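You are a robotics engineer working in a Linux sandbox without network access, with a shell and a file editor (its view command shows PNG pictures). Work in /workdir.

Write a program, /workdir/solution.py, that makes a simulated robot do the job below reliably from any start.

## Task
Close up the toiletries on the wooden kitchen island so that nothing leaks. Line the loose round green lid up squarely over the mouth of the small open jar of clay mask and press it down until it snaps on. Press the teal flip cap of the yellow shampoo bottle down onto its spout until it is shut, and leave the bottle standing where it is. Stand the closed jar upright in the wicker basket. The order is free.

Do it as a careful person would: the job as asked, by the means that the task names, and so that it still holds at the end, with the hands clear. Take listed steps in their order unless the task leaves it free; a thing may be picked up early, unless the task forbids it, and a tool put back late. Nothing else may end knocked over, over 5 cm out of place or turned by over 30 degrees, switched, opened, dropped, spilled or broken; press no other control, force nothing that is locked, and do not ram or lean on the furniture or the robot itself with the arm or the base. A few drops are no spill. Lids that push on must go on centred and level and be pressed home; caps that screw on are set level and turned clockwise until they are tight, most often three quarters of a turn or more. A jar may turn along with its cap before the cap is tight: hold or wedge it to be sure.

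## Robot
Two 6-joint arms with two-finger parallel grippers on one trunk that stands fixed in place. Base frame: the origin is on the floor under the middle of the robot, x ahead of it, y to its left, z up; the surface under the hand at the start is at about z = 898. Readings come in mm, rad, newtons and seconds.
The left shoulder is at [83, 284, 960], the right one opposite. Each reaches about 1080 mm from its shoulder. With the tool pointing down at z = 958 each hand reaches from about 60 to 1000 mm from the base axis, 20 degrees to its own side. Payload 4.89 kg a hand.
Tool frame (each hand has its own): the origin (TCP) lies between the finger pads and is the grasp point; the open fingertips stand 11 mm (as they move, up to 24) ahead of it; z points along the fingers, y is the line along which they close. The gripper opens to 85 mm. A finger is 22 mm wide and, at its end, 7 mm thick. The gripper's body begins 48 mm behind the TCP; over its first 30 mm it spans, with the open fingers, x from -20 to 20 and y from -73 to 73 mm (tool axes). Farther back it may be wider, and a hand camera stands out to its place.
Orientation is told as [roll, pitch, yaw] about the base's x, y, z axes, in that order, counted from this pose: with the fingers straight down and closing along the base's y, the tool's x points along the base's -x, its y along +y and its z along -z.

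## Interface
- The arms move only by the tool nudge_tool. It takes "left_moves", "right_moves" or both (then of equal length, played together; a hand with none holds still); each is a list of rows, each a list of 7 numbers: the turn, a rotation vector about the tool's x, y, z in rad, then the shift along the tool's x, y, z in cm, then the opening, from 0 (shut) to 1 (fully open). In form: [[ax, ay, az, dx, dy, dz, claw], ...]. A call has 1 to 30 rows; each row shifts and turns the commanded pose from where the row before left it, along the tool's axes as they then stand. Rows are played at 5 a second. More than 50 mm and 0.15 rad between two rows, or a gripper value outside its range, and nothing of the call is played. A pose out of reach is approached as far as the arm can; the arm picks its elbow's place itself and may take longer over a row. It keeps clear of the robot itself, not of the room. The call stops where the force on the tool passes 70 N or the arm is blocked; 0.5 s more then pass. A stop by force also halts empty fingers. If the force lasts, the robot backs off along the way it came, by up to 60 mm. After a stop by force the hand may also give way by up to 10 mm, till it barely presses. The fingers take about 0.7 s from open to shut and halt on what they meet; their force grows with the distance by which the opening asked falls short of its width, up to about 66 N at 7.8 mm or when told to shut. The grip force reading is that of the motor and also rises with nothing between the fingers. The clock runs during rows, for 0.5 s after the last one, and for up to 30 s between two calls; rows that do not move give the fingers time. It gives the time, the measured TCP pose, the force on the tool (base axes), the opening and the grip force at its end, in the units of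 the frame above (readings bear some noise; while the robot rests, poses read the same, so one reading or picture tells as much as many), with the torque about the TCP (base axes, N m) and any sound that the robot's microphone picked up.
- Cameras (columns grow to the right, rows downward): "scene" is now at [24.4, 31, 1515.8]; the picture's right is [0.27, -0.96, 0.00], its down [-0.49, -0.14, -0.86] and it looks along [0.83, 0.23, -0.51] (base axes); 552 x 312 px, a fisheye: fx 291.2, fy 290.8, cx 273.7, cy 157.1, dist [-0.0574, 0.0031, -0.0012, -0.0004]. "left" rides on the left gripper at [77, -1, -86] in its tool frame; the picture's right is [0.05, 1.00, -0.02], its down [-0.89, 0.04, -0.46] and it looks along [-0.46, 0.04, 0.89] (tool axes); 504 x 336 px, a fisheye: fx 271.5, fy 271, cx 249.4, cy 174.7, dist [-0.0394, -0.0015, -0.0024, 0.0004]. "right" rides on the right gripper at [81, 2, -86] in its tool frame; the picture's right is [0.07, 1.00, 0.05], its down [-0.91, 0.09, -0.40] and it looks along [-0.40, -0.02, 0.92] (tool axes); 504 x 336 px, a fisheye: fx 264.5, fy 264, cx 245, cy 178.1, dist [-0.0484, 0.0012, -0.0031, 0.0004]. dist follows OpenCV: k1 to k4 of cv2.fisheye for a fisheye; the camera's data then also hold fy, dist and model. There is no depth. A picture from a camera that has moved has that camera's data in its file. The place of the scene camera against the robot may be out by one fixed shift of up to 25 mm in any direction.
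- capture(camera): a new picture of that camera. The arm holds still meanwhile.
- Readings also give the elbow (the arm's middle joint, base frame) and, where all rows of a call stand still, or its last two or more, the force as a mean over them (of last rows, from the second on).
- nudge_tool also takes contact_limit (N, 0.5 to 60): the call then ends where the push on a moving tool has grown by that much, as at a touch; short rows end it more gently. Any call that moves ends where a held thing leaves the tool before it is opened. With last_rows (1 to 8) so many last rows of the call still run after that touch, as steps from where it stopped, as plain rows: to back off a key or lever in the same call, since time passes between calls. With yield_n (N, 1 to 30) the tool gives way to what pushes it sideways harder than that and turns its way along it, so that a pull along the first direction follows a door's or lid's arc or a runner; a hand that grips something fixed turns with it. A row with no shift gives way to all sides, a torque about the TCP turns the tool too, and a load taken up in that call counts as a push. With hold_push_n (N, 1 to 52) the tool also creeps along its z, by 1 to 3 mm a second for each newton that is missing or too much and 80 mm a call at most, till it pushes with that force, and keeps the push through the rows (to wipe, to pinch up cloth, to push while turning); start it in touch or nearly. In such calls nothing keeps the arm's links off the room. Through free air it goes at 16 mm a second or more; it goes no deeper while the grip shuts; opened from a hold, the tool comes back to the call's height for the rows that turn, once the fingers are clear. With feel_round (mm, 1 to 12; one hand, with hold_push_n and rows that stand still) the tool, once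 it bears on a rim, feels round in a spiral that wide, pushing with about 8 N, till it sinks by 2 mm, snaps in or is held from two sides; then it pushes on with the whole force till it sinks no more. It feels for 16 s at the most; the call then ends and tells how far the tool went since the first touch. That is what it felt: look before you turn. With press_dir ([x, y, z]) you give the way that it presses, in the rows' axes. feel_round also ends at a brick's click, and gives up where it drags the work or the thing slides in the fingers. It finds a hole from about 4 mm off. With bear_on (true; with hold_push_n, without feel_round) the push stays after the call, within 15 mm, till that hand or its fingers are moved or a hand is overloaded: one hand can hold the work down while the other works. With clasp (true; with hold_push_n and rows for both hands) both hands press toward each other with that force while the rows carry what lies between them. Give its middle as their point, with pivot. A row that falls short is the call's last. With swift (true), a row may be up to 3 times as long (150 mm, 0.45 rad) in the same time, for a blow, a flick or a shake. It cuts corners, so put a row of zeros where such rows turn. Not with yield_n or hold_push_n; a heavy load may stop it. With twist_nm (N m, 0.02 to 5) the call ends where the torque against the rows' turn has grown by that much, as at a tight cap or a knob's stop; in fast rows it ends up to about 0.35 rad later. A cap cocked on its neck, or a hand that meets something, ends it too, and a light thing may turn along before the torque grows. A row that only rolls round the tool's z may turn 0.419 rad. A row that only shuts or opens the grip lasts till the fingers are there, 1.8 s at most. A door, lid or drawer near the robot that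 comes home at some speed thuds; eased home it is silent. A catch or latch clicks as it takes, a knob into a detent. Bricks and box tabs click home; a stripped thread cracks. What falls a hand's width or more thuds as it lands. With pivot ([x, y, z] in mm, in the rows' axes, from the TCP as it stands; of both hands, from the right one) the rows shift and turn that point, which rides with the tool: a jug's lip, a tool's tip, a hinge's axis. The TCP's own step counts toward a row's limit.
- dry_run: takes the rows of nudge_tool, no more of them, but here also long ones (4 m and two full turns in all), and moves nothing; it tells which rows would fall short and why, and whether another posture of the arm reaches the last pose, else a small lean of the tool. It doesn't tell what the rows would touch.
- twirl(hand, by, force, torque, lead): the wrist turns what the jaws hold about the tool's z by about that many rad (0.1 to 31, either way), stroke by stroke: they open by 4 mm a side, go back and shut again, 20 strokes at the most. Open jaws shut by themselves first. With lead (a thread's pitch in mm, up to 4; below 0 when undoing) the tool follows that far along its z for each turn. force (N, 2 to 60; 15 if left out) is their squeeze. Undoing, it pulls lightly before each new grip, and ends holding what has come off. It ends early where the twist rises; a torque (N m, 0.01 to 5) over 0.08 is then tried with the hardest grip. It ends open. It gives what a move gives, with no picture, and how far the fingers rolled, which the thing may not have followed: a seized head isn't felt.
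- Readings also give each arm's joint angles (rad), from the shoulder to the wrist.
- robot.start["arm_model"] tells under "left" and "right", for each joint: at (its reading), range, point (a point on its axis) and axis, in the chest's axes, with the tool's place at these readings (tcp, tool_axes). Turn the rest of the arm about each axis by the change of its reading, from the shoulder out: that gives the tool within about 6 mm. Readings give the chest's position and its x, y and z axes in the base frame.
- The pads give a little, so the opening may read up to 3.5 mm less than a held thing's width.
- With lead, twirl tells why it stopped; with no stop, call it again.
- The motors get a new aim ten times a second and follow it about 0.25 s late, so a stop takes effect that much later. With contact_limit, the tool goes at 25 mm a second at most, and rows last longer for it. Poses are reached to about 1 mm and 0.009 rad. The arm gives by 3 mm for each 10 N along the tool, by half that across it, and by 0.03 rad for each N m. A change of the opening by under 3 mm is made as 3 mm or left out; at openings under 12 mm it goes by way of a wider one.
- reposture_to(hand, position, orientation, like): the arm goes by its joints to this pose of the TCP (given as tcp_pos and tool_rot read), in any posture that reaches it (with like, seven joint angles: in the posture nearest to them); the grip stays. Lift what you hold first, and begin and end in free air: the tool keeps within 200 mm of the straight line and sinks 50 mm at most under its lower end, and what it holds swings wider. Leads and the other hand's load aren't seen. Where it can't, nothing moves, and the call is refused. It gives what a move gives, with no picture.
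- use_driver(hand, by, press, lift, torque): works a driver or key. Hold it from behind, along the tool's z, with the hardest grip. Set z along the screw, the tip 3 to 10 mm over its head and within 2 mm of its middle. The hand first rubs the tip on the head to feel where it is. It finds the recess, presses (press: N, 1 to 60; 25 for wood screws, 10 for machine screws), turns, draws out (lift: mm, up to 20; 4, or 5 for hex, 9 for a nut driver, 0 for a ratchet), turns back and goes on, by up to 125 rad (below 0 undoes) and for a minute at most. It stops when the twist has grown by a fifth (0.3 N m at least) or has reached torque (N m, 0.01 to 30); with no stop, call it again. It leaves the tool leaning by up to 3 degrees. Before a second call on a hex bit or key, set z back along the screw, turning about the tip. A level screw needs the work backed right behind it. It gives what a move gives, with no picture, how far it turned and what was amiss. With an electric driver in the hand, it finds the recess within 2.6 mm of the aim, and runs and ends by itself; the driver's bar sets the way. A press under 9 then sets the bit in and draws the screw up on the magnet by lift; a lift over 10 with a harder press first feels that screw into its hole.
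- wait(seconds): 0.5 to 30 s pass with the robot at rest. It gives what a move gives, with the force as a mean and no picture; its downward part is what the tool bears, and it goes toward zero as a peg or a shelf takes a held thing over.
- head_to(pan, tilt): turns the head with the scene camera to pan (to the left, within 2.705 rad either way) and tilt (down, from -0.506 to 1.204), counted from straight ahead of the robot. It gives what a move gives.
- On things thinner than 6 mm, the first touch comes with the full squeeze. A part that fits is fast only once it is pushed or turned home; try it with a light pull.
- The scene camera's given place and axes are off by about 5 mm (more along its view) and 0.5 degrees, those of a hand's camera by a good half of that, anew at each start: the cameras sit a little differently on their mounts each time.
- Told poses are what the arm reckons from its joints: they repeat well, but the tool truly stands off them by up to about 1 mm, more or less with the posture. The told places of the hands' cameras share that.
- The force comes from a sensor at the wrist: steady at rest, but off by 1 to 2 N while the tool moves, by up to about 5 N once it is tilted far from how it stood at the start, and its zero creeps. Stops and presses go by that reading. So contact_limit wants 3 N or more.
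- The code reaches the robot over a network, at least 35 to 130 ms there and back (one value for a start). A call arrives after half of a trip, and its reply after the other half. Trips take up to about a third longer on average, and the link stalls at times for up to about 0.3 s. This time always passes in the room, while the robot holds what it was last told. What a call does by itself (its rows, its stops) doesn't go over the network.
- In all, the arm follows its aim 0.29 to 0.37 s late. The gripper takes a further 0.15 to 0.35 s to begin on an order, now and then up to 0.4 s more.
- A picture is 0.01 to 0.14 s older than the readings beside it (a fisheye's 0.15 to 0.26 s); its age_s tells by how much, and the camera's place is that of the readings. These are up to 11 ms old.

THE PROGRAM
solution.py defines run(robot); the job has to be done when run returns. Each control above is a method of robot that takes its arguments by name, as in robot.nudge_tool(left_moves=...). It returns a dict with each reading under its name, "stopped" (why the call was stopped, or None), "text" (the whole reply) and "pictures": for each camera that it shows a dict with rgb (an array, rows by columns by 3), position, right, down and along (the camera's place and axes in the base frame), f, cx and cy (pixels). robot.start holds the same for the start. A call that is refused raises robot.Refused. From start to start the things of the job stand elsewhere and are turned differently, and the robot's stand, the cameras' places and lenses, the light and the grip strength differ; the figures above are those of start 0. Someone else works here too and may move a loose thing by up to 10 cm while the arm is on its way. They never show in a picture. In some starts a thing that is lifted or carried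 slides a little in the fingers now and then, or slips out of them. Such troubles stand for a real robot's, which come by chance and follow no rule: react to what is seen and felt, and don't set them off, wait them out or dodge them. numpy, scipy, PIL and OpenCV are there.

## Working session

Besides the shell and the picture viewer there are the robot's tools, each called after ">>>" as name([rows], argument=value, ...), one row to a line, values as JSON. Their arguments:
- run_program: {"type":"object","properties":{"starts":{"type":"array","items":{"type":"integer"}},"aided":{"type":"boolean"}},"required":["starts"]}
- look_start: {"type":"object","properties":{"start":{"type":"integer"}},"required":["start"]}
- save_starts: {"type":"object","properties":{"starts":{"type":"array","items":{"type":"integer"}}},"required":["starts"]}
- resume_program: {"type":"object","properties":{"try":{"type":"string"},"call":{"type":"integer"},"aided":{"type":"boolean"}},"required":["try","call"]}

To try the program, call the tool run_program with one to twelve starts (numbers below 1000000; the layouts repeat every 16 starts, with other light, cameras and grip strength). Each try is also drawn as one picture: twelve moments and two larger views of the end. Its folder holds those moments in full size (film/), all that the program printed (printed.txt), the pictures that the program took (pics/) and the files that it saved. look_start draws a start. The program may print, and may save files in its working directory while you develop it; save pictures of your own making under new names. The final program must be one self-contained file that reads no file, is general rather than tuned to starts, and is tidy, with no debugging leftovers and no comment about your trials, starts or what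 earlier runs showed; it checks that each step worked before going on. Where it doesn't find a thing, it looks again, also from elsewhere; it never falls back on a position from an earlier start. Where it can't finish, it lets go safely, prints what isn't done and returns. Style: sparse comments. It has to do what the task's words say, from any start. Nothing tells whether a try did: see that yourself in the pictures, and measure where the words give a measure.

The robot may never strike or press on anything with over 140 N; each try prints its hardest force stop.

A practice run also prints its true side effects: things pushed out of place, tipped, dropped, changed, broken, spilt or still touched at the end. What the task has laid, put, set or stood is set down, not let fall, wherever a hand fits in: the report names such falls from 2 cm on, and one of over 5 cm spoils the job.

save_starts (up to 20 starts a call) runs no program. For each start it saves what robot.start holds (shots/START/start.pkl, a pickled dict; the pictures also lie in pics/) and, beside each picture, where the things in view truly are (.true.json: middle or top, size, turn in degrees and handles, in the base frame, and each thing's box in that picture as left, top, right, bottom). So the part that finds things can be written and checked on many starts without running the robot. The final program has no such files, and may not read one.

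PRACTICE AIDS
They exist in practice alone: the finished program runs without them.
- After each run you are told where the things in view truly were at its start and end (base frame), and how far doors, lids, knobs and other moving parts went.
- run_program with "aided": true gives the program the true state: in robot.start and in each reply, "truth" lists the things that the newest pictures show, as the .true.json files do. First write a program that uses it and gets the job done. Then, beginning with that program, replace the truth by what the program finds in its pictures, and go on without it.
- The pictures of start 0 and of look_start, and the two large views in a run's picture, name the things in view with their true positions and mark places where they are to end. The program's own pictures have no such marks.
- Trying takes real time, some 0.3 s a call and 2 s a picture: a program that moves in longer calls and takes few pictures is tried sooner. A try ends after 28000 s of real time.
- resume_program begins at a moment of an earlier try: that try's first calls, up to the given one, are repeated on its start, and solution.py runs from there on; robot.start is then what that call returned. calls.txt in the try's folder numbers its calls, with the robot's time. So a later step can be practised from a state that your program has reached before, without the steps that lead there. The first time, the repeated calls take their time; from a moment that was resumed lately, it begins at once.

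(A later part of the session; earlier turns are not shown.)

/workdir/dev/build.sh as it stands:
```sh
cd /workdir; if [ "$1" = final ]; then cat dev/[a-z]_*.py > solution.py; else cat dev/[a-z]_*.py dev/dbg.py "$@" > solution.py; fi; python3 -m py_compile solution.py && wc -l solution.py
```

```bash
cd /workdir && cat dev/d_find.py
```

```text
# ---------------------------------------------------------------- finding and measuring the things

def greenness(rgb):
    return (rgb[..., 1] - np.maximum(rgb[..., 0], rgb[..., 2])) / (rgb[..., 1] + 20)


def tealness(rgb):
    red, green, blue = np.moveaxis(rgb, -1, 0)
    return (np.minimum(green, blue) - red - np.maximum(blue - green, 0)) / (green + 25)


def sector_means(image, step, inner, outer):
    """For every cell, the image's means over the eight sectors of a ring round it."""
    x, y = np.indices([2 * math.ceil(outer / step) + 1] * 2) * step - math.ceil(outer / step) * step
    ring = (np.hypot(x, y) >= inner) & (np.hypot(x, y) <= outer)
    kernels = [ring & (np.cos(np.arctan2(y, x) - k * math.pi / 4) > 0.9) for k in range(8)]
    return np.array([cv2.filter2D(image, -1, (kernel / kernel.sum()).astype(np.float32)) for kernel in kernels])


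def lid_likeness(green, step):
    label, ring, outside = (sector_means(green, step, *band) for band in ((4, 17), (26, 33), (43, 50)))
    return (ring - np.maximum(label, outside)).min(0)


def underside_likeness(green, step):
    middle, ring, outside = (sector_means(green, step, *band) for band in ((4, 17), (26, 33), (43, 50)))
    return (np.minimum(middle, ring) - np.maximum(outside, 0.12)).min(0)


def jar_likeness(green, step):
    middle, clay, outside = (sector_means(green, step, *band) for band in ((3, 12), (12, 22), (41, 48)))
    tint = clay.mean(0)
    contrast = np.sort(np.minimum(clay, middle) - outside, axis=0)[1]
    return (contrast - abs(tint - middle.mean(0)) - np.ptp(clay, axis=0) / 2
            - 2 * np.maximum(tint - 0.2, 0) - 2 * np.maximum(-tint, 0))


def likely_places(views, likeness, middle, reach):
    """Places at the height of `middle` that look like the thing in all the views: (likeness, place), best first."""
    step = 3.0
    grid = level_grid(middle - reach - 50, middle + reach + 50, step, middle[2])
    scores = []
    for view in views:
        green, shown = view.sample(greenness(view.smooth), grid)
        green[~shown] = np.median(green[shown]) if shown.any() else 0
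        scores.append(likeness(green, step) * (flat_distance(grid, middle) < reach))
    score = np.min(scores, axis=0)
    peaks = (score == ndimage.maximum_filter(score, 21)) & (score > 0.02)
    return [(score[peaks][i], grid[peaks][i].astype(float)) for i in np.argsort(-score[peaks])[:4]]


def outline(view, solids, common):
    """Points that bound convex solids in a view, or their `common` part: weights on the corners, outward normals."""
    pixels = [view.project(solid) for solid in solids]
    hulls = [cv2.convexHull(corners.astype(np.float32), returnPoints=False)[:, 0] for corners in pixels]
    every, first, weights, normals = np.eye(sum(map(len, solids))), 0, [], []
    for corners, hull in zip(pixels, hulls):
        following = np.roll(hull, -1)
        sides = corners[following] - corners[hull]
        ends = np.cumsum([0, *np.linalg.norm(sides, axis=1)])
        share, side = np.modf(np.interp((np.arange(48) + 0.5) / 48 * ends[-1], ends, np.arange(len(ends))))
        share, side = share[:, None], side.astype(int)
        keep, outward = np.ones(48, bool), unit(sides[side] @ [[0, -1], [1, 0]])
        for other, other_hull in zip(pixels, hulls):
            if other is not corners:
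                inside = np.array([cv2.pointPolygonTest(other[other_hull].astype(np.float32), tuple(point), True)
                                   for point in corners[hull[side]] + share * sides[side] + outward * (0 if common else 3)])
                keep &= inside >= 0 if common else inside < -2.9
        weights.append(((1 - share) * every[first + hull[side]] + share * every[first + following[side]])[keep])
        normals.append(outward[keep])
        first += len(corners)
    return np.concatenate(weights), np.concatenate(normals)


def nearest_edges(view, feature, pixels, normals, reach):
    """How far along each normal the feature falls most steeply, how steeply, and whether that place shows."""
    offsets = np.arange(-reach - 1.5, reach + 1.6, 0.25)
    lines = pixels[:, None] + offsets[:, None] * normals[:, None]
    values = ndimage.gaussian_filter1d(feature(read_pixels(view.smooth, lines)), 2, axis=1)
    clear = read_pixels(view.clear, lines) > 0.99
    falls = (values[:, :-12] - values[:, 12:]) * clear[:, :-12] * clear[:, 12:]
    best = np.argmax(falls * (1 - 0.3 * (offsets[6:-6] / reach) ** 4), axis=1)
    steepness = falls[np.arange(len(best)), best] * (best > 0) * (best < falls.shape[1] - 1)
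    return offsets[6:-6][best], steepness, clear[:, len(offsets) // 2]


def fit(shape, guess, spread, views, reaches):
    """Adjust a shape's parameters to the edges within `reaches` mm: parameters, and the share of edges that agree."""
    guess, spread, steps = np.array(guess, float), np.array(spread, float), np.zeros(len(guess))
    for reach in reaches:
        edges, shown = [], 0
        for part, (solids, feature, common) in enumerate(shape(guess + steps * spread)):
            for view in views:
                weights, normals = outline(view, solids, common)
                if not len(weights):
                    continue
                pixels = view.project(weights @ np.concatenate(solids))
                scale = view.focal[0] / np.linalg.norm(solids[0][0] - view.origin)
                offsets, steepness, clear = nearest_edges(view, feature, pixels, normals, max(2, round(reach * scale)))
                found = steepness > 5
                shown += (clear | found).sum()
                edges.append((part, view, weights[found], normals[found], ((pixels * normals).sum(1) + offsets)[found]))

        def misses(trial):
            parts = [np.concatenate(solids) for solids, _, _ in shape(guess + trial * spread)]
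            return np.concatenate([(view.project(weights @ parts[part]) * normals).sum(1) - seen
                                   for part, view, weights, normals, seen in edges] + [[]])

        def residuals(trial):
            miss = misses(trial)
            return np.concatenate([miss / (1 + (2 * miss / reach) ** 2) ** 0.35, trial])

        steps = optimize.least_squares(residuals, steps, max_nfev=12).x
    return guess + steps * spread, (abs(misses(steps)) < 1.2).sum() / max(shown, 20 * len(views))


def pad_shape(shift):
    """The dark pads of the open fingers, in the tool frame."""
    return [([np.array(list(itertools.product((-10.5, 10.5), (side * 42.6, side * 44.5), (10, -26.65)))) + shift],
             lambda rgb: -rgb[..., 0], False) for side in (-1, 1)]


def lid_shape(p):
    """Parameters: the middle of the top, its slopes along x and y, and a scale."""
    axes = p[5] * turn([p[4], -p[3], 0])
    top, skirt, label = (p[:3] + circle(-UP * depth, radius, 96) @ axes.T
                         for depth, radius in ((0, LID_RADIUS), (LID_HEIGHT, LID_RADIUS - 0.7), (0, LABEL_RADIUS)))
    return [([np.concatenate([top, skirt])], lambda rgb: rgb @ (-1.5, 1, 0), False),
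            ([label], lambda rgb: rgb @ (1.5, -1, 0), False)]


def jar_shape(p):
    """Parameters: the middle of the mouth, the depth of the clay, and a scale."""
    rim, foot, mouth, clay = (p[:3] + p[4] * circle(-UP * depth, JAR_RADIUS - less, 96)
                              for depth, less in ((0, 0), (JAR_HEIGHT - 3.4, 1.5), (0, 1.5), (p[3], 2.3)))
    return [([np.concatenate([rim, foot])], lambda rgb: rgb @ (-0.5, 0, 1), False),
            ([mouth, clay], lambda rgb: rgb @ (-1, 1.6, -1), True)]


def tumbled_ring(p, depth, radius):
    """A ring round a thing that has tumbled, at this depth under the top of its lid.

    Parameters: the place just over where it can be gripped, the heading and the tilt of its axis, and its length.
    """
    middle = p[:3] - UP * (p[5] - LID_HEIGHT / 2 if p[4] > 2.3 else LID_HEIGHT / 2)
    return middle + circle(UP * (LID_HEIGHT / 2 - depth), radius, 48) @ turn(heading(p[3] - math.pi / 2) * p[4])


def tumbled_shape(p):
    parts = [((0, LID_RADIUS), (LID_HEIGHT, LID_RADIUS)), ((4, JAR_RADIUS), (p[5], JAR_RADIUS - 1.5))]
    return [([np.concatenate([tumbled_ring(p, *ring) for ring in part]) for part in parts],
             lambda rgb: 100 * np.minimum(rgb[..., 2] / (rgb[..., 0] + 20), 1) + 60 * greenness(rgb), False)]


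def swing(cap, points):
    """Where points of the shut flap, given from the deck's middle, lie with the flap as it is."""
    hinge = heading(cap[3]) * HINGE_BACK + UP * HINGE_HEIGHT
    return cap[:3] + cap[5] * (hinge + (points - hinge) @ turn(heading(cap[3] + math.pi / 2) * max(cap[4], 0)).T)


def cap_shape(p):
    """Parameters: the middle of the deck, the way to the hinge, how far the flap is open, and a scale."""
    collar = np.concatenate([circle(UP * z, CAP_RADIUS, 48) for z in (0, -15)])
    flap = np.concatenate([circle(UP * z, CAP_RADIUS, 48) for z in (HINGE_HEIGHT, FLAP_TOP)])
    tab = np.array(list(itertools.product((-19, -23.7), (-6.5, 6.5), (HINGE_HEIGHT, 5.5)))) @ turn(-UP * p[3])
    solids = [p[:3] + p[5] * collar, swing(p, flap), swing(p, tab)]
    return [(solids, lambda rgb: 120 * tealness(rgb), False)]


def measure_lid(views, top, scale=1.0, freedom=0.001, tilt=0.001):
    """The lid's parameters, if it shows about there; `freedom` is that of the scale."""
    lid, agreed = fit(lid_shape, [*top, 0, 0, scale], [15, 15, 15, tilt, tilt, freedom], views, (9.0, 6.0, 3.0, 1.5))
    return lid if agreed > 0.7 and abs(lid[2] - top[2]) < 25 else None


def measure_jar(views, mouth, scale=1.0, freedom=0.001):
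    jar, agreed = fit(jar_shape, [*mouth, CLAY_DEPTH, scale], [15, 15, 4, 1, freedom], views, (7.0, 4.0, 2.0, 1.5))
    return jar if agreed > 0.6 and abs(jar[2] - mouth[2]) < 25 else None


def measure_tumbled(views, guess):
    """How well a tumbled thing shows about there, by its outline and its green lid, and its parameters if it does."""
    thing, agreed = fit(tumbled_shape, guess, [15, 15, 3, 0.3, 0.001, 0.001], views, (12.0, 7.0, 4.0, 2.0))
    greens = [view.sample(greenness(view.smooth), tumbled_ring(thing, 4, LID_RADIUS - 1))[0] for view in views]
    score = agreed + np.mean(np.array(greens) > 0.08) / 2
    return (score, thing) if score > 0.8 else (0, None)


def teal_patch(view, about, reach):
    near = np.zeros(view.clear.shape, np.uint8)
    ring = np.concatenate([circle(about + UP * z, reach + 60, 24) for z in (-25, 55)])
    cv2.fillConvexPoly(near, cv2.convexHull(view.project(ring).astype(np.int32)), 1)
    teal = tealness(view.smooth) * near
    teal = teal > max(TEAL / 2, np.sort(teal, axis=None)[-100] / 4)
    return largest_blob(ndimage.binary_dilation(teal, iterations=8)) & ndimage.binary_closing(teal, iterations=3)


def cap_patch(view, cap):
    patch = np.zeros(view.clear.shape, np.uint8)
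    for solid in cap_shape(cap)[0][0]:
        cv2.fillConvexPoly(patch, cv2.convexHull(view.project(solid).round().astype(np.int32)), 1)
    return patch > 0


def overlap(view, patch, cap):
    drawn = cap_patch(view, cap)
    return view.clear[drawn & patch].sum() / max(view.clear[drawn | patch].sum(), 100)


def measure_flap(view, cap):
    """Measure a cap whose place is known and whose flap may have come over since."""
    patch = teal_patch(view, cap[:3], 20)
    fits = [fit(cap_shape, [*cap[:4], angle, cap[5]], [10, 10, 0.5, 0.01, 0.4, 0.001], [view], (7.0, 4.0, 2.0))[0]
            for angle in np.arange(0.1, 2.7, 0.35)]
    seen = max(fits, key=lambda seen: overlap(view, patch, seen) - 0.1 * max(seen[4] - cap[4] - 0.1, 0))
    seen[4] = np.clip(seen[4], 0, 2.62)
    return seen if overlap(view, patch, seen) > 0.6 else None


def find_lid(views, about, reach):
    for likeness, place in likely_places(views, lid_likeness, about, reach):
        lid = measure_lid(views, place)
        if lid is not None:
            return likeness, lid
    return 0, None


def find_jar(views, about, reach):
    for likeness, place in likely_places(views, jar_likeness, about - UP * CLAY_DEPTH / 2, reach):
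        jar = measure_jar(views, at_height(place, about[2]))
        if jar is not None:
            return likeness, jar
    return 0, None


def find_upturned_lid(pairs, level):
    finds = [measure_tumbled(pair.views, [*place, 0, math.pi, LID_HEIGHT]) for pair in pairs for _, place
             in likely_places(pair.views, underside_likeness, at_height(pair.eye, level + LID_HEIGHT), 330)]
    return max(finds, key=lambda find: find[0], default=(0, None))[1]


def find_fallen_jar(pairs, terrain):
    """Try the closed jar, either way up and on its side, against every hump of about its height in the map."""
    humps, count = ndimage.label(ndimage.binary_opening(abs(terrain.heights - 62) < 24, iterations=2))
    finds = []
    for hump in range(count):
        place = terrain.grid[humps == hump + 1].mean(0)
        guesses = [[*place + UP * CLOSED_HEIGHT, 0, tilt, CLOSED_HEIGHT] for tilt in (0, math.pi)]
        guesses += [[*place + UP * 40 + heading(way) * 21, way, ON_ITS_SIDE, CLOSED_HEIGHT] for way in YAWS[::3]]
        for pair in sorted(pairs, key=lambda pair: flat_distance(pair.eye, place))[:3]:
            finds += [measure_tumbled(pair.views, guess) for guess in guesses]
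    return max(finds, key=lambda find: find[0], default=(0, None))[1]


def find_cap(views, about, reach):
    """Try the turns and openings of the cap against the teal patch near that place, then measure the best."""
    patches = [teal_patch(view, about, reach) for view in views]

    def middle(patch):
        moments = cv2.moments(patch.astype(np.uint8))
        return views[0].on_level(np.array([moments["m10"], moments["m01"]]) / max(moments["m00"], 1), about[2])

    def likeness(cap):
        return np.mean([overlap(view, patch, cap) for view, patch in zip(views, patches)])

    seen, trials = middle(patches[0]), []
    for way, angle in itertools.product(YAWS, (0.1, 0.5, 0.9, 1.3, 1.7, 2.0, 2.3, 2.6)):
        trials.append(np.array([*seen, way, angle, 1.0]))
        trials[-1][:3] += seen - middle(cap_patch(views[0], trials[-1]))
    cap = max((fit(cap_shape, trial, [10, 10, 3, 0.2, 0.4, 0.001], views, (7.0, 4.0, 2.0))[0]
               for trial in sorted(trials, key=likeness)[-8:]), key=likeness)
    return cap if likeness(cap) > 0.6 else None


def teal_places(pairs, level):
    """Teal things at about the cap's height, the likeliest first."""
    points = np.concatenate([pair.points[tealness(pair.colours) > TEAL] for pair in pairs])
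    points, places = points[abs(points[:, 2] - level - DECK_HEIGHT - 10) < 45][::5], []
    while len(points) > 10 and len(places) < 3:
        near = flat_distance(points[::1 + len(points) // 300, None], points) < 45
        place = np.median(points[near[near.sum(1).argmax()]], axis=0)
        places.append(at_height(place, level + DECK_HEIGHT))
        points = points[flat_distance(points, place) > 80]
    return places


def find_basket(terrain):
    """For each cell of the map, how far it lies inside the basket's walls; None without such walls."""
    tall = (terrain.heights > 70).astype(np.float32)
    x, y = (np.indices((65, 65)) - 32) * terrain.CELL

    def inset(x, y, yaw, scale):
        cos, sin = math.cos(yaw), math.sin(yaw)
        return np.minimum(scale * BASKET[0] / 2 - abs(x * cos + y * sin), scale * BASKET[1] / 2 - abs(y * cos - x * sin))

    trials = []
    for shape in itertools.product(np.arange(60) * math.pi / 60, (0.92, 0.96, 1.0, 1.04, 1.08)):
        depth = inset(x, y, *shape)
        walls, floor = abs(depth) < 6, depth > 30
        score = cv2.filter2D(tall, -1, walls / walls.sum() - floor / floor.sum(), borderType=cv2.BORDER_CONSTANT)
        trials.append((score.max(), score.argmax(), shape))
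    score, cell, shape = max(trials)
    x, y, _ = np.moveaxis(terrain.grid - terrain.grid.reshape(-1, 3)[cell], -1, 0)
    return inset(x, y, *shape) if score > 0.5 else None
```

```bash
cd /workdir && mkdir -p bak/v028 && cp dev/[a-z]_*.py bak/v028/ && sh dev/build.sh final && cat dev/a_geom.py dev/b_view.py dev/c_map.py
```

```text
1546 solution.py
"""Snap the lid on the clay mask jar, shut the shampoo's flip cap and stand the jar in the basket.

Lengths are in mm, angles in rad, places in the base frame.
"""
import collections
import contextlib
import copy
import itertools
import math

import cv2
import numpy as np
from scipy import ndimage, optimize
from scipy.spatial.transform import Rotation

HANDS = ("left", "right")
SIDE = {"left": 1.0, "right": -1.0}
UP = np.array([0.0, 0.0, 1.0])
TOOL_DOWN = np.diag([-1.0, 1.0, -1.0])
OPEN = 85.0
ROUGH_LEVEL = 900.0
TALLEST = 300.0
LEAST_GAP = 4.0
YAWS = np.arange(24) * math.pi / 12
TEAL = 0.12

# Nominal sizes; the pictures refine them.
LID_RADIUS, LID_HEIGHT, LABEL_RADIUS = 34.8, 8.8, 22.3
JAR_RADIUS, JAR_HEIGHT, CLAY_DEPTH, CLOSED_HEIGHT = 32.0, 50.0, 16.3, 52.0
CAP_RADIUS, DECK_HEIGHT, HINGE_BACK, HINGE_HEIGHT, FLAP_TOP = 19.7, 194.5, 20.2, 2.4, 11.7
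FLAP_END = 22.3
ON_ITS_SIDE = 1.47
BASKET = (288.0, 346.0)


class Trouble(Exception):
    """A step did not work."""


# ---------------------------------------------------------------- geometry

def unit(v):
    return v / np.linalg.norm(v, axis=-1, keepdims=True)


def heading(angle):
    return np.stack([np.cos(angle), np.sin(angle), np.zeros_like(angle, float)], -1)


def turn(vector):
    return Rotation.from_rotvec(vector).as_matrix()


def turn_between(a, b):
    return Rotation.from_matrix(a.T @ b).as_rotvec()


def tool_axes(yaw, lean=0.0):
    """Fingers closing level, across `yaw`, and leaning from straight down toward `yaw`."""
    return turn(np.multiply.outer(yaw, UP)) @ turn([0.0, -lean, 0.0]) @ TOOL_DOWN


def at_height(point, z):
    return np.array([point[0], point[1], z], float)


def flat_distance(a, b):
    return np.linalg.norm(np.asarray(a)[..., :2] - np.asarray(b)[..., :2], axis=-1)


def circle(centre, radius, count):
    return centre + radius * heading(np.arange(count) * 2 * math.pi / count)


def fingertip(width):
    """How far the fingertips stand ahead of the TCP at this opening."""
    return math.sqrt(57.0 ** 2 - (width / 2 - 6) ** 2) - 32.8


def pressing_poses(place, axes, aside=0.0):
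    """Poses for coming down on a place with the tips of the shut fingers."""
    edge = (-11 * np.clip(12 * axes[2, 0], -1, 1), 0, fingertip(0))
    return [(place - axes @ edge + shift, axes) for shift in (aside + UP * 70, aside + UP * 32, 0)]


class Kinematics:
    """One arm, elbow up. A posture is (heading, shoulder, elbow, lean out, lean aside, roll)."""

    LOW = np.array([-2.0, -1.2, 0.25, -0.9, -0.9, -2.85])
    HIGH = np.array([2.0, 1.7, 2.6, 1.6, 0.9, 2.85])

    def __init__(self, model, chest):
        point, axis = np.array(model["point"]), np.array(model["axis"])
        tcp = np.array(model["tcp"])
        along, across = unit(tcp - point[6]), axis[1]

        def in_plane(v):
            return np.linalg.norm(v - across * (v @ across))

        self.base = point[0] + chest
        self.tool = (tcp - point[5]) @ along
        wrist = tcp - along * self.tool
        self.upper, self.fore = in_plane(point[3] - point[1]), in_plane(point[4] - point[3])
        self.neck = in_plane(wrist - point[4])
        self.offset = (wrist - point[0]) @ across

    def solve(self, tcp, axes, slack=0.0):
        """Postures for tool poses, NaN where out of reach."""
        x, z = axes[..., 0], axes[..., 2]
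        wrist = tcp - z * self.tool - self.base
        with np.errstate(invalid="ignore"):
            head = (np.arctan2(wrist[..., 1], wrist[..., 0])
                    - np.arcsin(self.offset / np.hypot(wrist[..., 0], wrist[..., 1])))
            out, across = heading(head), heading(head + math.pi / 2)
            neck = unit(np.cross(z, across))
            joint = wrist - neck * self.neck
            far, high = (joint * out).sum(-1), joint[..., 2]
            elbow = np.arccos(np.clip((far ** 2 + high ** 2 - self.upper ** 2 - self.fore ** 2)
                                      / (2 * self.upper * self.fore), -1, 1))
            shoulder = np.arctan2(far, high) - np.arctan2(self.fore * np.sin(elbow),
                                                          self.upper + self.fore * np.cos(elbow))
            q = np.stack([head, shoulder, elbow, np.arctan2(neck[..., 2], (neck * out).sum(-1)),
                          np.arcsin((z * across).sum(-1)),
                          np.arctan2((x * np.cross(neck, z)).sum(-1), -(x * neck).sum(-1))], -1)
            good = ((q >= self.LOW - slack) & (q <= self.HIGH + slack)).all(-1)
        return np.where(good[..., None], q, np.nan)

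    def place(self, q):
        """TCP, tool axes and the points elbow, forearm's end, neck and wrist for postures."""
        out, across = heading(q[..., 0]), heading(q[..., 0] + math.pi / 2)
        shoulder, elbow, lean, aside, roll = (q[..., i, None] for i in range(1, 6))
        middle = self.base + self.upper * (out * np.sin(shoulder) + UP * np.cos(shoulder))
        end = middle + self.fore * (out * np.sin(shoulder + elbow) + UP * np.cos(shoulder + elbow))
        neck = out * np.cos(lean) + UP * np.sin(lean)
        bend = end + across * self.offset
        wrist = bend + neck * self.neck
        z = np.cross(across, neck) * np.cos(aside) + across * np.sin(aside)
        x = np.cross(neck, z) * np.sin(roll) - neck * np.cos(roll)
        return wrist + z * self.tool, np.stack([x, np.cross(z, x), z], -1), (middle, end, bend, wrist)


# ---------------------------------------------------------------- pictures

def finger_boxes(width):
    """Corners, in the tool frame, of boxes that enclose the fingers and the palm."""
    half, tip = width / 2, fingertip(width)
    boxes = [list(itertools.product((-20, 20), (-40, 40), (-52, -70)))]
    for side in (-1, 1):
        joint = list(itertools.product((-19, 19), (side * (half + 6), side * (half + 27)), (tip - 38,)))
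        boxes.append(list(itertools.product((-12, 12), (side * (half - 1), side * (half + 9)), (tip + 1, tip - 38)))
                     + [(0.7 * x, y, z) for x, y, z in joint])
        boxes.append(joint + list(itertools.product((-19, 19), (side * 8, side * 72), (-72,))))
    return [np.array(box, float) for box in boxes]


class View:
    """A fisheye picture with its camera's place."""

    def __init__(self, picture):
        self.rgb = np.asarray(picture["rgb"], np.float32)
        self.origin = np.array(picture["position"], float)
        self.axes = np.array([picture["right"], picture["down"], picture["along"]], float).T
        self.focal = np.array([picture["f"], picture.get("fy", picture["f"])])
        self.middle = np.array([picture["cx"], picture["cy"]])
        self.dist = np.array(picture["dist"], float)
        self.tool = None
        self.smooth = cv2.GaussianBlur(self.rgb, (0, 0), 0.9)
        rows, columns = np.indices(self.rgb.shape[:2])
        outer = np.hypot(columns - self.middle[0], rows - self.middle[1]) > 0.47 * self.rgb.shape[1]
        dark = (outer & (self.smooth.max(-1) < 10)).astype(np.float32)
        self.clear = 1 - cv2.dilate(dark, np.ones((7, 7), np.uint8))

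    def hide(self, corners):
        """Rule out what lies behind this convex solid."""
        hull = cv2.convexHull(self.project(np.linspace(corners[:, None], corners, 5)).reshape(-1, 2).astype(np.int32))
        cv2.fillConvexPoly(self.clear, hull, 0)
        cv2.polylines(self.clear, [hull], True, 0, 6)

    def _bend(self, angle):
        k, square = self.dist, angle * angle
        return 1 + square * (k[0] + square * (k[1] + square * (k[2] + square * k[3])))

    def project(self, points):
        local = (points - self.origin) @ self.axes
        radius = np.maximum(np.hypot(local[..., 0], local[..., 1]), 1e-6)
        angle = np.minimum(np.arctan2(radius, local[..., 2]), 1.5)
        return local[..., :2] * (angle * self._bend(angle) / radius)[..., None] * self.focal + self.middle

    def rays(self, pixels):
        plane = (pixels - self.middle) / self.focal
        angle = bent = np.maximum(np.linalg.norm(plane, axis=-1, keepdims=True), 1e-9)
        for _ in range(6):
            angle = bent / self._bend(angle)
        return np.concatenate([plane / bent * np.sin(angle), np.cos(angle)], -1) @ self.axes.T

    def on_level(self, pixels, z):
        rays = self.rays(pixels)
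        return self.origin + rays * ((z - self.origin[2]) / np.minimum(rays[..., 2:], -1e-3))

    def sample(self, image, points):
        """The image's values at these places, and which of the places show."""
        pixels = self.project(points)
        return read_pixels(image, pixels), read_pixels(self.clear, pixels) > 0.99


def read_pixels(image, pixels):
    flat = pixels.reshape(-1, 2).astype(np.float32)
    padded = np.zeros((-(-len(flat) // 1024) * 1024, 2), np.float32)
    padded[:len(flat)] = flat
    values = cv2.remap(image, padded.reshape(-1, 1024, 2), None, cv2.INTER_LINEAR)
    return values.reshape((-1,) + image.shape[2:])[:len(flat)].reshape(pixels.shape[:-1] + image.shape[2:])


# ---------------------------------------------------------------- the map of the island

def level_grid(low, high, step, z=0.0):
    x, y = np.meshgrid(np.arange(low[0], high[0], step), np.arange(low[1], high[1], step), indexing="ij")
    return np.dstack([x, y, np.full(x.shape, z)]).astype(np.float32)


def largest_blob(mask):
    labels, count = ndimage.label(mask)
    if not count:
        return mask
    return labels == 1 + np.argmax(np.bincount(labels.ravel())[1:])


def island_middle(view, level):
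    """Rough middle of the light wooden top in a picture of the scene camera."""
    grid = level_grid((250, -800), (1300, 800), 10, level)
    colour, shown = view.sample(view.smooth, grid)
    wood = shown & (colour[..., 0] > 1.25 * colour[..., 2])
    if wood.sum() < 500:
        return None
    green = colour[..., 1].astype(np.uint8)
    light = cv2.threshold(green[wood], 0, 255, cv2.THRESH_OTSU)[0]
    top = largest_blob(ndimage.binary_opening(wood & (green > light), iterations=2))
    if top.sum() < 500:
        return None
    return np.percentile(grid[top], (5, 95), axis=0).mean(0)


class Stereo:
    """Heights matched between two views that were taken side by side."""

    STEP = 2.0

    def __init__(self, first, second, level):
        self.views, self.eye, self.level = [first, second], first.origin, level
        line = at_height(second.origin - first.origin, 0)
        self.axes = np.array([unit(line), np.cross(unit(line), UP)])
        self.half = np.array([340, 230])
        rows, columns = np.indices(2 * self.half[::-1])
        plane = at_height(self.eye, level) + (np.dstack([columns, rows]) - self.half) * self.STEP @ self.axes
        (a, shown_a), (b, shown_b) = (view.sample(view.smooth, plane) for view in (first, second))
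        both = shown_a & shown_b
        b *= np.median(a[both] / np.maximum(b[both], 1), axis=0)
        a, b = (np.clip(image, 0, 255).astype(np.uint8) for image in (a, b))
        matcher = cv2.StereoSGBM_create(minDisparity=-26, numDisparities=96, blockSize=5, P1=300, P2=2400,
                                        disp12MaxDiff=1, preFilterCap=63, uniquenessRatio=8,
                                        speckleWindowSize=120, speckleRange=1, mode=cv2.STEREO_SGBM_MODE_HH)
        shift = matcher.compute(a, b) / 16.0
        partner = np.clip(np.round(columns - shift).astype(int), 0, columns.shape[1] - 1)
        good = (shift > -26) & shown_a & shown_b[rows, partner]
        share = shift * self.STEP / (shift * self.STEP + np.linalg.norm(line))
        highest = ndimage.maximum_filter(np.where(good, level + share * (self.eye[2] - level), -np.inf), 5)
        self.z = np.where(good, highest, np.nan)
        self.points = (plane + share[..., None] * (self.eye - plane))[good]
        self.colours = a[good].astype(np.float32)

    def seen_behind(self, points):
        """The height of the surface that is seen along the ray through each point."""
        away = points - self.eye
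        cell = (away @ self.axes.T) * ((self.level - self.eye[2]) / self.STEP / np.minimum(away[..., 2:], -1))
        cell = np.clip(np.round(cell + self.half), 0, 2 * self.half - 1).astype(int)
        inside = ((cell > 0) & (cell < 2 * self.half - 1)).all(-1)
        return np.where(inside, self.z[cell[..., 1], cell[..., 0]], np.nan)


def commonest_height(pairs):
    z = np.concatenate([pair.points[::7, 2] for pair in pairs])
    counts, edges = np.histogram(z, np.arange(750, 1050, 10))
    return float(np.median(z[abs(z - edges[counts.argmax()] - 5) < 12]))


class Terrain:
    """How high things stand over the island's top, and how far places are from them."""

    CELL = 8.0
    LOW, HIGH = np.array([296.0, -800.0]), np.array([1400.0, 800.0])

    def __init__(self, pairs, level):
        self.level = level
        self.grid = level_grid(self.LOW, self.HIGH, self.CELL, level)
        heights = np.fmax.reduce([self._heights(pair, pairs) for pair in pairs])
        top = largest_blob(ndimage.binary_opening(abs(heights) < 20, iterations=2))
        island = np.zeros(top.shape, np.uint8)
        if top.any():
            corners = cv2.boxPoints(cv2.minAreaRect(cv2.findNonZero(top.astype(np.uint8))))
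            cv2.fillConvexPoly(island, corners.astype(np.int32), 1)
        self.heights = np.where(ndimage.binary_dilation(island, iterations=12), self._despeckle(heights), np.nan)
        self.inland = ndimage.distance_transform_edt(np.pad(island, 1), self.CELL)[1:-1, 1:-1] * top
        self.distances = None

    def _heights(self, pair, pairs):
        points = pair.points[pair.points[:, 2] > self.level - 25]
        points = points[((points[:, :2] > self.LOW) & (points[:, :2] < self.HIGH - self.CELL)).all(1)]
        raised = points[:, 2] > self.level + 12
        votes = np.zeros(len(points))
        for other in pairs:
            gap = points[raised, 2] - other.seen_behind(points[raised])
            votes[raised] += 1.0 * (abs(gap) < 14) - (gap > 14)
        points = points[~raised | (votes > 0)]
        cells = np.ravel_multi_index(self.cell(points), self.grid.shape[:2])
        order = np.lexsort((-points[:, 2], cells))
        cells, first, count = np.unique(cells[order], return_index=True, return_counts=True)
        heights = np.full(self.grid.shape[:2], np.nan)
        heights.flat[cells[count > 3]] = points[order[first[count > 3] + 3], 2] - self.level
        return heights

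    def _despeckle(self, heights):
        floors = np.arange(24, 400, self.CELL)[:, None, None]
        labels = ndimage.label(heights >= floors, np.pad(np.ones((1, 3, 3)), ((1, 1), (0, 0), (0, 0))))[0]
        wide = (labels > 0) & (np.bincount(labels.ravel())[labels] >= np.where(floors < 44, 24, 9))
        return np.minimum(heights, (wide * (floors + self.CELL)).max(0))

    def cell(self, points):
        index = np.round((points[..., :2] - self.LOW) / self.CELL).astype(int)
        return tuple(np.moveaxis(np.clip(index, 0, np.array(self.grid.shape[:2]) - 1), -1, 0))

    def height_at(self, place):
        return np.median(np.nan_to_num(self.heights[self.cell(circle(place[:3], 16, 12))]))

    def trimmed(self, place, radius, below, to=0.0):
        """A copy in which all round this place that is lower than `below` is cut down."""
        terrain = copy.copy(self)
        cut = (flat_distance(self.grid, place) < radius) & (self.heights < below)
        terrain.heights = self._despeckle(np.where(cut, np.minimum(self.heights, to), self.heights))
        terrain.distances = None
        return terrain

    def distance(self, points):
        if self.distances is None:
            empty = np.arange(0, 440, self.CELL) > np.where(self.heights > 22, self.heights, -1)[..., None]
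            empty[0, 0, 0] = False
            self.distances = ndimage.distance_transform_edt(empty, self.CELL).astype(np.float32)
        index = (points - at_height(self.LOW, self.level)) / self.CELL
        above = np.maximum(index[..., 2] - self.distances.shape[2], 0) * self.CELL
        return ndimage.map_coordinates(self.distances, np.moveaxis(index, -1, 0), order=1, mode="nearest") + above
```

```bash
cd /workdir && cat dev/e_hand.py
```

```text
# ---------------------------------------------------------------- the arms

class Hand:
    """One arm with its gripper and camera."""

    def __init__(self, robot, name, readings, heard):
        self.robot, self.name, self.readings, self.heard = robot, name, readings, heard
        self.arm = Kinematics(readings["arm_model"][name], np.array(readings["chest position"]))
        self.aim = tcp, axes = self.pose()
        self.eye = (readings["pictures"][name]["position"] - tcp) @ axes
        self.opening = OPEN
        self.load = []

    def read(self, key):
        return np.array(self.readings[f"{self.name}_{key}"], float)

    def pose(self):
        return self.read("tcp_pos"), Rotation.from_euler("xyz", self.read("tool_rot")).as_matrix() @ TOOL_DOWN

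    def posture(self):
        return self.arm.solve(*self.aim, slack=3.0)

    def width(self):
        return float(np.clip(self.read("grip_width"), 0, OPEN))

    def grips(self):
        """Whether the fingers press on something as wide as the lid or the jar."""
        return 1.8 * JAR_RADIUS < self.width() < 2.2 * LID_RADIUS and self.read("grasp_force") > 3

    def bearing(self, place):
        return math.atan2(place[1] - self.arm.base[1], place[0] - self.arm.base[0])

    def spheres(self, q, width, load):
        """Centres and radii of spheres that cover the arm; the small ones are the fingertips and the load."""
        half, tip = width / 2, fingertip(width)
        parts = [(0, 0, -92, 40), (0, 0, -125, 42), (*(self.eye + (6, 0, -14)), 30), (52, 0, -110, 24)]
        for side in (-1, 1):
            parts += [(x, side * (half + 4), tip - z, 7) for x in (-6, 6) for z in (5, 17)]
            parts += [(0, side * (half + 12), tip - 36, 17), (0, side * (half / 2 + 30), -62, 25),
                      (0, side * 18, -68, 24)]
        parts = np.array(parts + [(*point, 4) for point in load])
        tcp, axes, (middle, end, bend, wrist) = self.arm.place(q)
        centres, radii = [tcp[..., None, :] + parts[:, :3] @ np.swapaxes(axes, -1, -2)], [parts[:, 3]]
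        for start, stop, count, radius in (
                (wrist - 20 * axes[..., 2], wrist + 90 * axes[..., 2], 4, 45),
                (bend + 0.2 * (bend - wrist), wrist, 4, 46), (end + 0.15 * (end - bend), bend, 5, 46),
                (middle, end, 10, 50), (self.arm.base + bend - end, middle + bend - end, 7, 66)):
            centres.append(np.linspace(start, stop, count, axis=-2))
            radii.append(np.full(count, radius))
        return np.concatenate(centres, -2), np.concatenate(radii)

    def _play(self, rows, **options):
        for first in range(0, len(rows), 30):
            moves = [[*map(float, row), self.opening / OPEN] for row in rows[first:first + 30]]
            reply = self.robot.nudge_tool(**{f"{self.name}_moves": moves}, **options)
            self.readings.update(reply)
            self.heard.update(sound for sound in ("click", "snap") if sound in str(reply.get("heard")))
            if reply["stopped"]:
                break
        # Rows count from the commanded pose, which is followed here; small lags of the joints are not chased.
        (tcp, axes), (aim, aim_axes) = self.pose(), self.aim
        miss, twist = tcp - aim, turn_between(aim_axes, axes)
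        self.aim = (aim + miss * (1.0 if np.linalg.norm(miss) > 1.2 else 0.5),
                    aim_axes @ turn(twist * (1.0 if np.linalg.norm(twist) > 0.02 else 0.3)))
        return reply["stopped"]

    def follow(self, poses, step=40.0, rest=0, **options):
        """Go through these poses in straight lines. Returns why the arm was stopped, if it was."""
        (tcp, axes), rows = self.aim, []
        for next_tcp, next_axes in poses:
            shift, twist = next_tcp - tcp, turn_between(axes, next_axes)
            count = max(1, math.ceil(np.linalg.norm(shift) / step), math.ceil(np.linalg.norm(twist) / 0.145))
            for _ in range(count):
                rows.append([*twist / count, *shift @ axes / count / 10])
                axes = axes @ turn(twist / count)
            tcp = next_tcp
        self.aim = tcp, axes
        return self._play(rows + [np.zeros(6)] * rest, **options)

    def shift(self, by, step=20.0, **options):
        return self.follow([(self.aim[0] + by, self.aim[1])], step, **options)

    def stay(self, rows, **options):
        return self._play([np.zeros(6)] * rows, **options)

    def grip(self, opening):
        if opening != self.opening:
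            self.opening = opening
            self.stay(1)

    def rise_to(self, z, step=15.0):
        """After a press the commanded pose may lie below the tool, so this goes by the readings."""
        for _ in range(4):
            if self.pose()[0][2] > z - 3:
                break
            self.shift(UP * (z - self.aim[0][2]), step)

    def true_up(self, tcp):
        """Work off the small level miss that is left after a move."""
        for _ in range(4):
            miss = at_height(tcp - self.pose()[0], 0)
            if np.linalg.norm(miss) < 0.35:
                break
            self.shift(0.7 * miss)

    def press_home(self, sound, forces):
        """Press down, harder each time, till this sound has been heard or the tool slips off."""
        start = self.aim[0]
        for force in forces:
            if sound in self.heard or self.pose()[0][2] < start[2] - 12:
                break
            depth = 6 + 0.9 * force
            self.shift(at_height(start - self.aim[0], -depth), max(1.0, depth / 29), contact_limit=force)
        return sound in self.heard

    def press_with_tips(self, poses, sound):
        far, near, down = poses
        self.grip(0.0)
        if not self.follow([far, near], 5, contact_limit=6):
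            self.follow([down], 2, contact_limit=6)
        if self.pose()[0][2] > down[0][2] + 10:
            raise Trouble("the fingers met something on their way down")
        heard = self.press_home(sound, (12, 24, 36, 48, 60))
        self.rise_to(far[0][2])
        self.grip(OPEN)
        return heard

    def picture(self):
        self.readings.update(self.robot.wait(seconds=0.5))
        view = View(self.robot.capture(camera=self.name)["pictures"][self.name])
        view.tool = tcp, axes = self.pose()
        view.origin = tcp + axes @ self.eye
        for box in finger_boxes(self.width()):
            view.hide(tcp + box @ axes.T)
        return view

    def calibrate(self, views):
        """Correct the camera's place, also in these views, by where they show the open fingers."""
        mean = copy.copy(views[0])
        mean.origin, mean.axes = self.eye, mean.tool[1].T @ mean.axes
        mean.smooth, mean.clear = np.mean([view.smooth for view in views], axis=0), np.ones_like(mean.clear)
        shift, agreed = fit(pad_shape, [0, 0, 0], [5, 5, 5], [mean], (8.0, 5.0, 3.0, 1.5))
        if agreed > 0.7:
            self.eye = self.eye - shift
            for view in views:
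                view.origin = view.tool[0] + view.tool[1] @ self.eye


class Planner:
    """Chooses poses and ways that keep an arm off the island, the things on it and the other arm."""

    TRAVEL = np.array([3.0, 2.0, 1.5, 2.0, 2.0, 0.8])

    def __init__(self, hands):
        self.hands = hands
        self.terrain = None
        self.loose = {}

    def clearance(self, hand, q, width=None, load=None, at=(), terrain=None, alone=False):
        """Least gap round the arm in each posture. Working `at` things, it may touch them and the top."""
        terrain = terrain or self.terrain
        gaps = np.full(q.shape[:-1], -np.inf)
        good = ~np.isnan(q[..., 0])
        centres, radii = hand.spheres(q[good], hand.width() if width is None else width,
                                      hand.load if load is None else load)
        floor = terrain.level if terrain else ROUGH_LEVEL + TALLEST
        gap = np.where(radii < 50, centres[..., 2] - radii - floor, np.inf)
        if at:
            gap = np.where(radii < 20, np.inf, 2 * gap)
        if terrain:
            gap = np.minimum(gap, terrain.distance(centres) - radii)
        for name, top in self.loose.items():
            if name not in at:
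                gap = np.minimum(gap, np.hypot(np.maximum(flat_distance(centres, top) - LID_RADIUS, 0),
                                               np.maximum(centres[..., 2] - top[2], 0)) - radii)
        for other in self.hands:
            if other is not hand and not alone:
                big = radii > 28
                for centre, radius in zip(*other.spheres(other.posture(), OPEN, [])):
                    if radius > 20:
                        apart = np.linalg.norm(centres[:, big] - centre, axis=-1) - radii[big] - radius - 30
                        gap[:, big] = np.minimum(gap[:, big], apart)
        gaps[good] = gap.min(-1)
        return gaps

    def rate(self, hand, tcps, axes, **how):
        """Costs of choices, each of which is several places, with tool axes for each or for all."""
        q = hand.arm.solve(tcps, np.broadcast_to(axes.reshape(len(axes), -1, 3, 3), tcps.shape + (3,)))
        gaps = self.clearance(hand, q, **how).min(1)
        costs = (np.maximum(50 - gaps, 0) ** 2 / 25 + abs(q[:, 0] - hand.posture()) @ self.TRAVEL
                 + 40 * np.maximum(0.5 - q[..., 2].min(1), 0))
        return np.where(gaps > LEAST_GAP, costs, np.inf)

    def route(self, hand, goal):
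        """Postures from here to the goal, by way of raised ones where things stand between."""
        start = hand.posture()
        lifts = np.array([(0, 0, 0, 0, 0, 0)] + [(0, -up * (1 + fold / 2), up * fold, 0, 0, 0)
                                                 for up in (0.08, 0.16, 0.26, 0.38, 0.52, 0.7) for fold in (-0.5, 0.6)])
        firsts, lasts = (np.clip(q + lifts, np.minimum(q, hand.arm.LOW), np.maximum(q, hand.arm.HIGH))
                         for q in (start, goal))
        needed = min(20, self.clearance(hand, np.array([start, goal])).min() - 4)

        def cost(a, b, count):
            gaps = self.clearance(hand, np.linspace(a, b, count))
            length = np.linalg.norm((b - a) * self.TRAVEL, axis=-1)
            risk = (np.maximum(70 - gaps, 0) ** 2).mean(0) / 100
            return length * (1 + risk) + 10 * np.maximum(needed - gaps.min(0), 0), gaps.min(0)

        (up, up_gap), (down, down_gap) = cost(start, firsts, 16), cost(lasts, goal, 16)
        over, over_gap = cost(firsts[:, None], lasts[None], 36)
        i, j = np.unravel_index(np.argmin(up[:, None] + over + down), over.shape)
        if min(up_gap[i], over_gap[i, j], down_gap[j]) < min(needed - 4, LEAST_GAP):
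            raise Trouble("there is no clear way for the arm")
        return [start, firsts[i], lasts[j], goal]

    def travel(self, hand, tcp, axes):
        goal = hand.arm.solve(tcp, axes, slack=0.08)
        if np.isnan(goal[0]):
            raise Trouble("a place is out of reach")
        step = 25.0 if len(hand.load) else 42.0
        poses = []
        for a, b in itertools.pairwise(self.route(hand, goal)):
            tcps, turned, _ = hand.arm.place(np.linspace(a, b, 9))
            rows = max(np.linalg.norm(np.diff(tcps, axis=0), axis=1).max() / step,
                       max(np.linalg.norm(turn_between(*pair)) for pair in itertools.pairwise(turned)) / 0.14)
            if rows > 1e-6:
                poses += zip(*hand.arm.place(np.linspace(a, b, math.ceil(8 * rows) + 1)[1:])[:2])
        stopped = hand.follow(poses or [(tcp, axes)], step + 4)
        if stopped:
            raise Trouble(f"the arm was stopped on its way: {stopped}")
        if np.linalg.norm(hand.pose()[0] - tcp) > 15:
            raise Trouble("the arm fell short of its aim")

    def park(self, hand):
        place = np.array([330.0, 520.0 * SIDE[hand.name], ROUGH_LEVEL + 440])
        if np.linalg.norm(hand.pose()[0] - place) > 20:
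            roll = np.clip(hand.posture()[5], -2.2, 2.2)
            self.travel(hand, place, tool_axes(hand.arm.solve(place, TOOL_DOWN)[5] - roll))

    def make_way_for(self, hand):
        for other in self.hands:
            if other is not hand:
                self.park(other)

    def begin(self, path, yaws, *options, **how):
        """Go to the start of the best path, a function of the tool's axes and the options: the hand and its choice."""
        leaning = np.concatenate([tool_axes(yaws, lean) for lean in np.linspace(-1.4, 1.4, 57)])
        choices = list(itertools.product(leaning, *options))
        tcps, axes = map(np.array, zip(*(zip(*path(*choice)) for choice in choices)))
        # An upright hand is best; one that leans sees more with its camera on top.
        lean, roll = np.arcsin(axes[:, :, 2, :2]).mean(1).T
        extra = 33 * abs(lean) - 5 * lean + 300 * abs(roll)
        costs = [self.rate(hand, tcps, axes, alone=True, **how) for hand in self.hands] + extra
        if np.isinf(costs.min()):
            raise Trouble("no hand can get there")
        which, best = np.unravel_index(np.argmin(costs), costs.shape)
        self.make_way_for(self.hands[which])
        self.travel(self.hands[which], tcps[best, 0], axes[best, 0])
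        return self.hands[which], choices[best]

    def viewpoints(self, hand, target, eyes, baseline=0.0):
        """The best pose that shows the target from one of the eyes, the first preferred: cost, TCPs, axes."""
        tcps, axes, extra = [], [], []
        for (rank, eye), down, aside in itertools.product(enumerate(eyes), (0.38, 0.24), (0.0, -0.3, 0.3)):
            ray = unit(np.array([-math.tan(down), math.tan(aside), 1.0]))
            sight = unit(target - eye)
            facing = Rotation.align_vectors([sight], [TOOL_DOWN @ ray])[0].as_matrix() @ TOOL_DOWN
            for spun in turn(sight * np.arange(0, 2 * math.pi, math.pi / 12)[:, None]) @ facing:
                half = unit(at_height(spun[:, 1], 0)) * baseline / 2
                tcps.append(eye - spun @ hand.eye + [-half, half])
                axes.append(spun)
                # A pair covers most with the camera beyond the fingers.
                extra.append(6 * rank + 12 * abs(aside) + 40 * (0.38 - down) - baseline / 8 * spun[0, 0])
        costs = self.rate(hand, np.array(tcps), np.array(axes)) + extra
        best = np.argmin(costs)
        return costs[best], tcps[best], axes[best]

    def pair(self, hand, place, height):
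        """Two pictures side by side from about that far over the place; none if the hand can't get there."""
        out = heading(hand.bearing(place))
        eyes = [place + UP * height - out * by for by in (0, 40, 80, 130, 190)]
        cost, tcps, axes = self.viewpoints(hand, place + out * 70, eyes, baseline=64.0)
        if np.isinf(cost):
            return []
        self.travel(hand, tcps[0], axes)
        first = hand.picture()
        hand.shift(tcps[1] - tcps[0], 33)
        return [first, hand.picture()]
```

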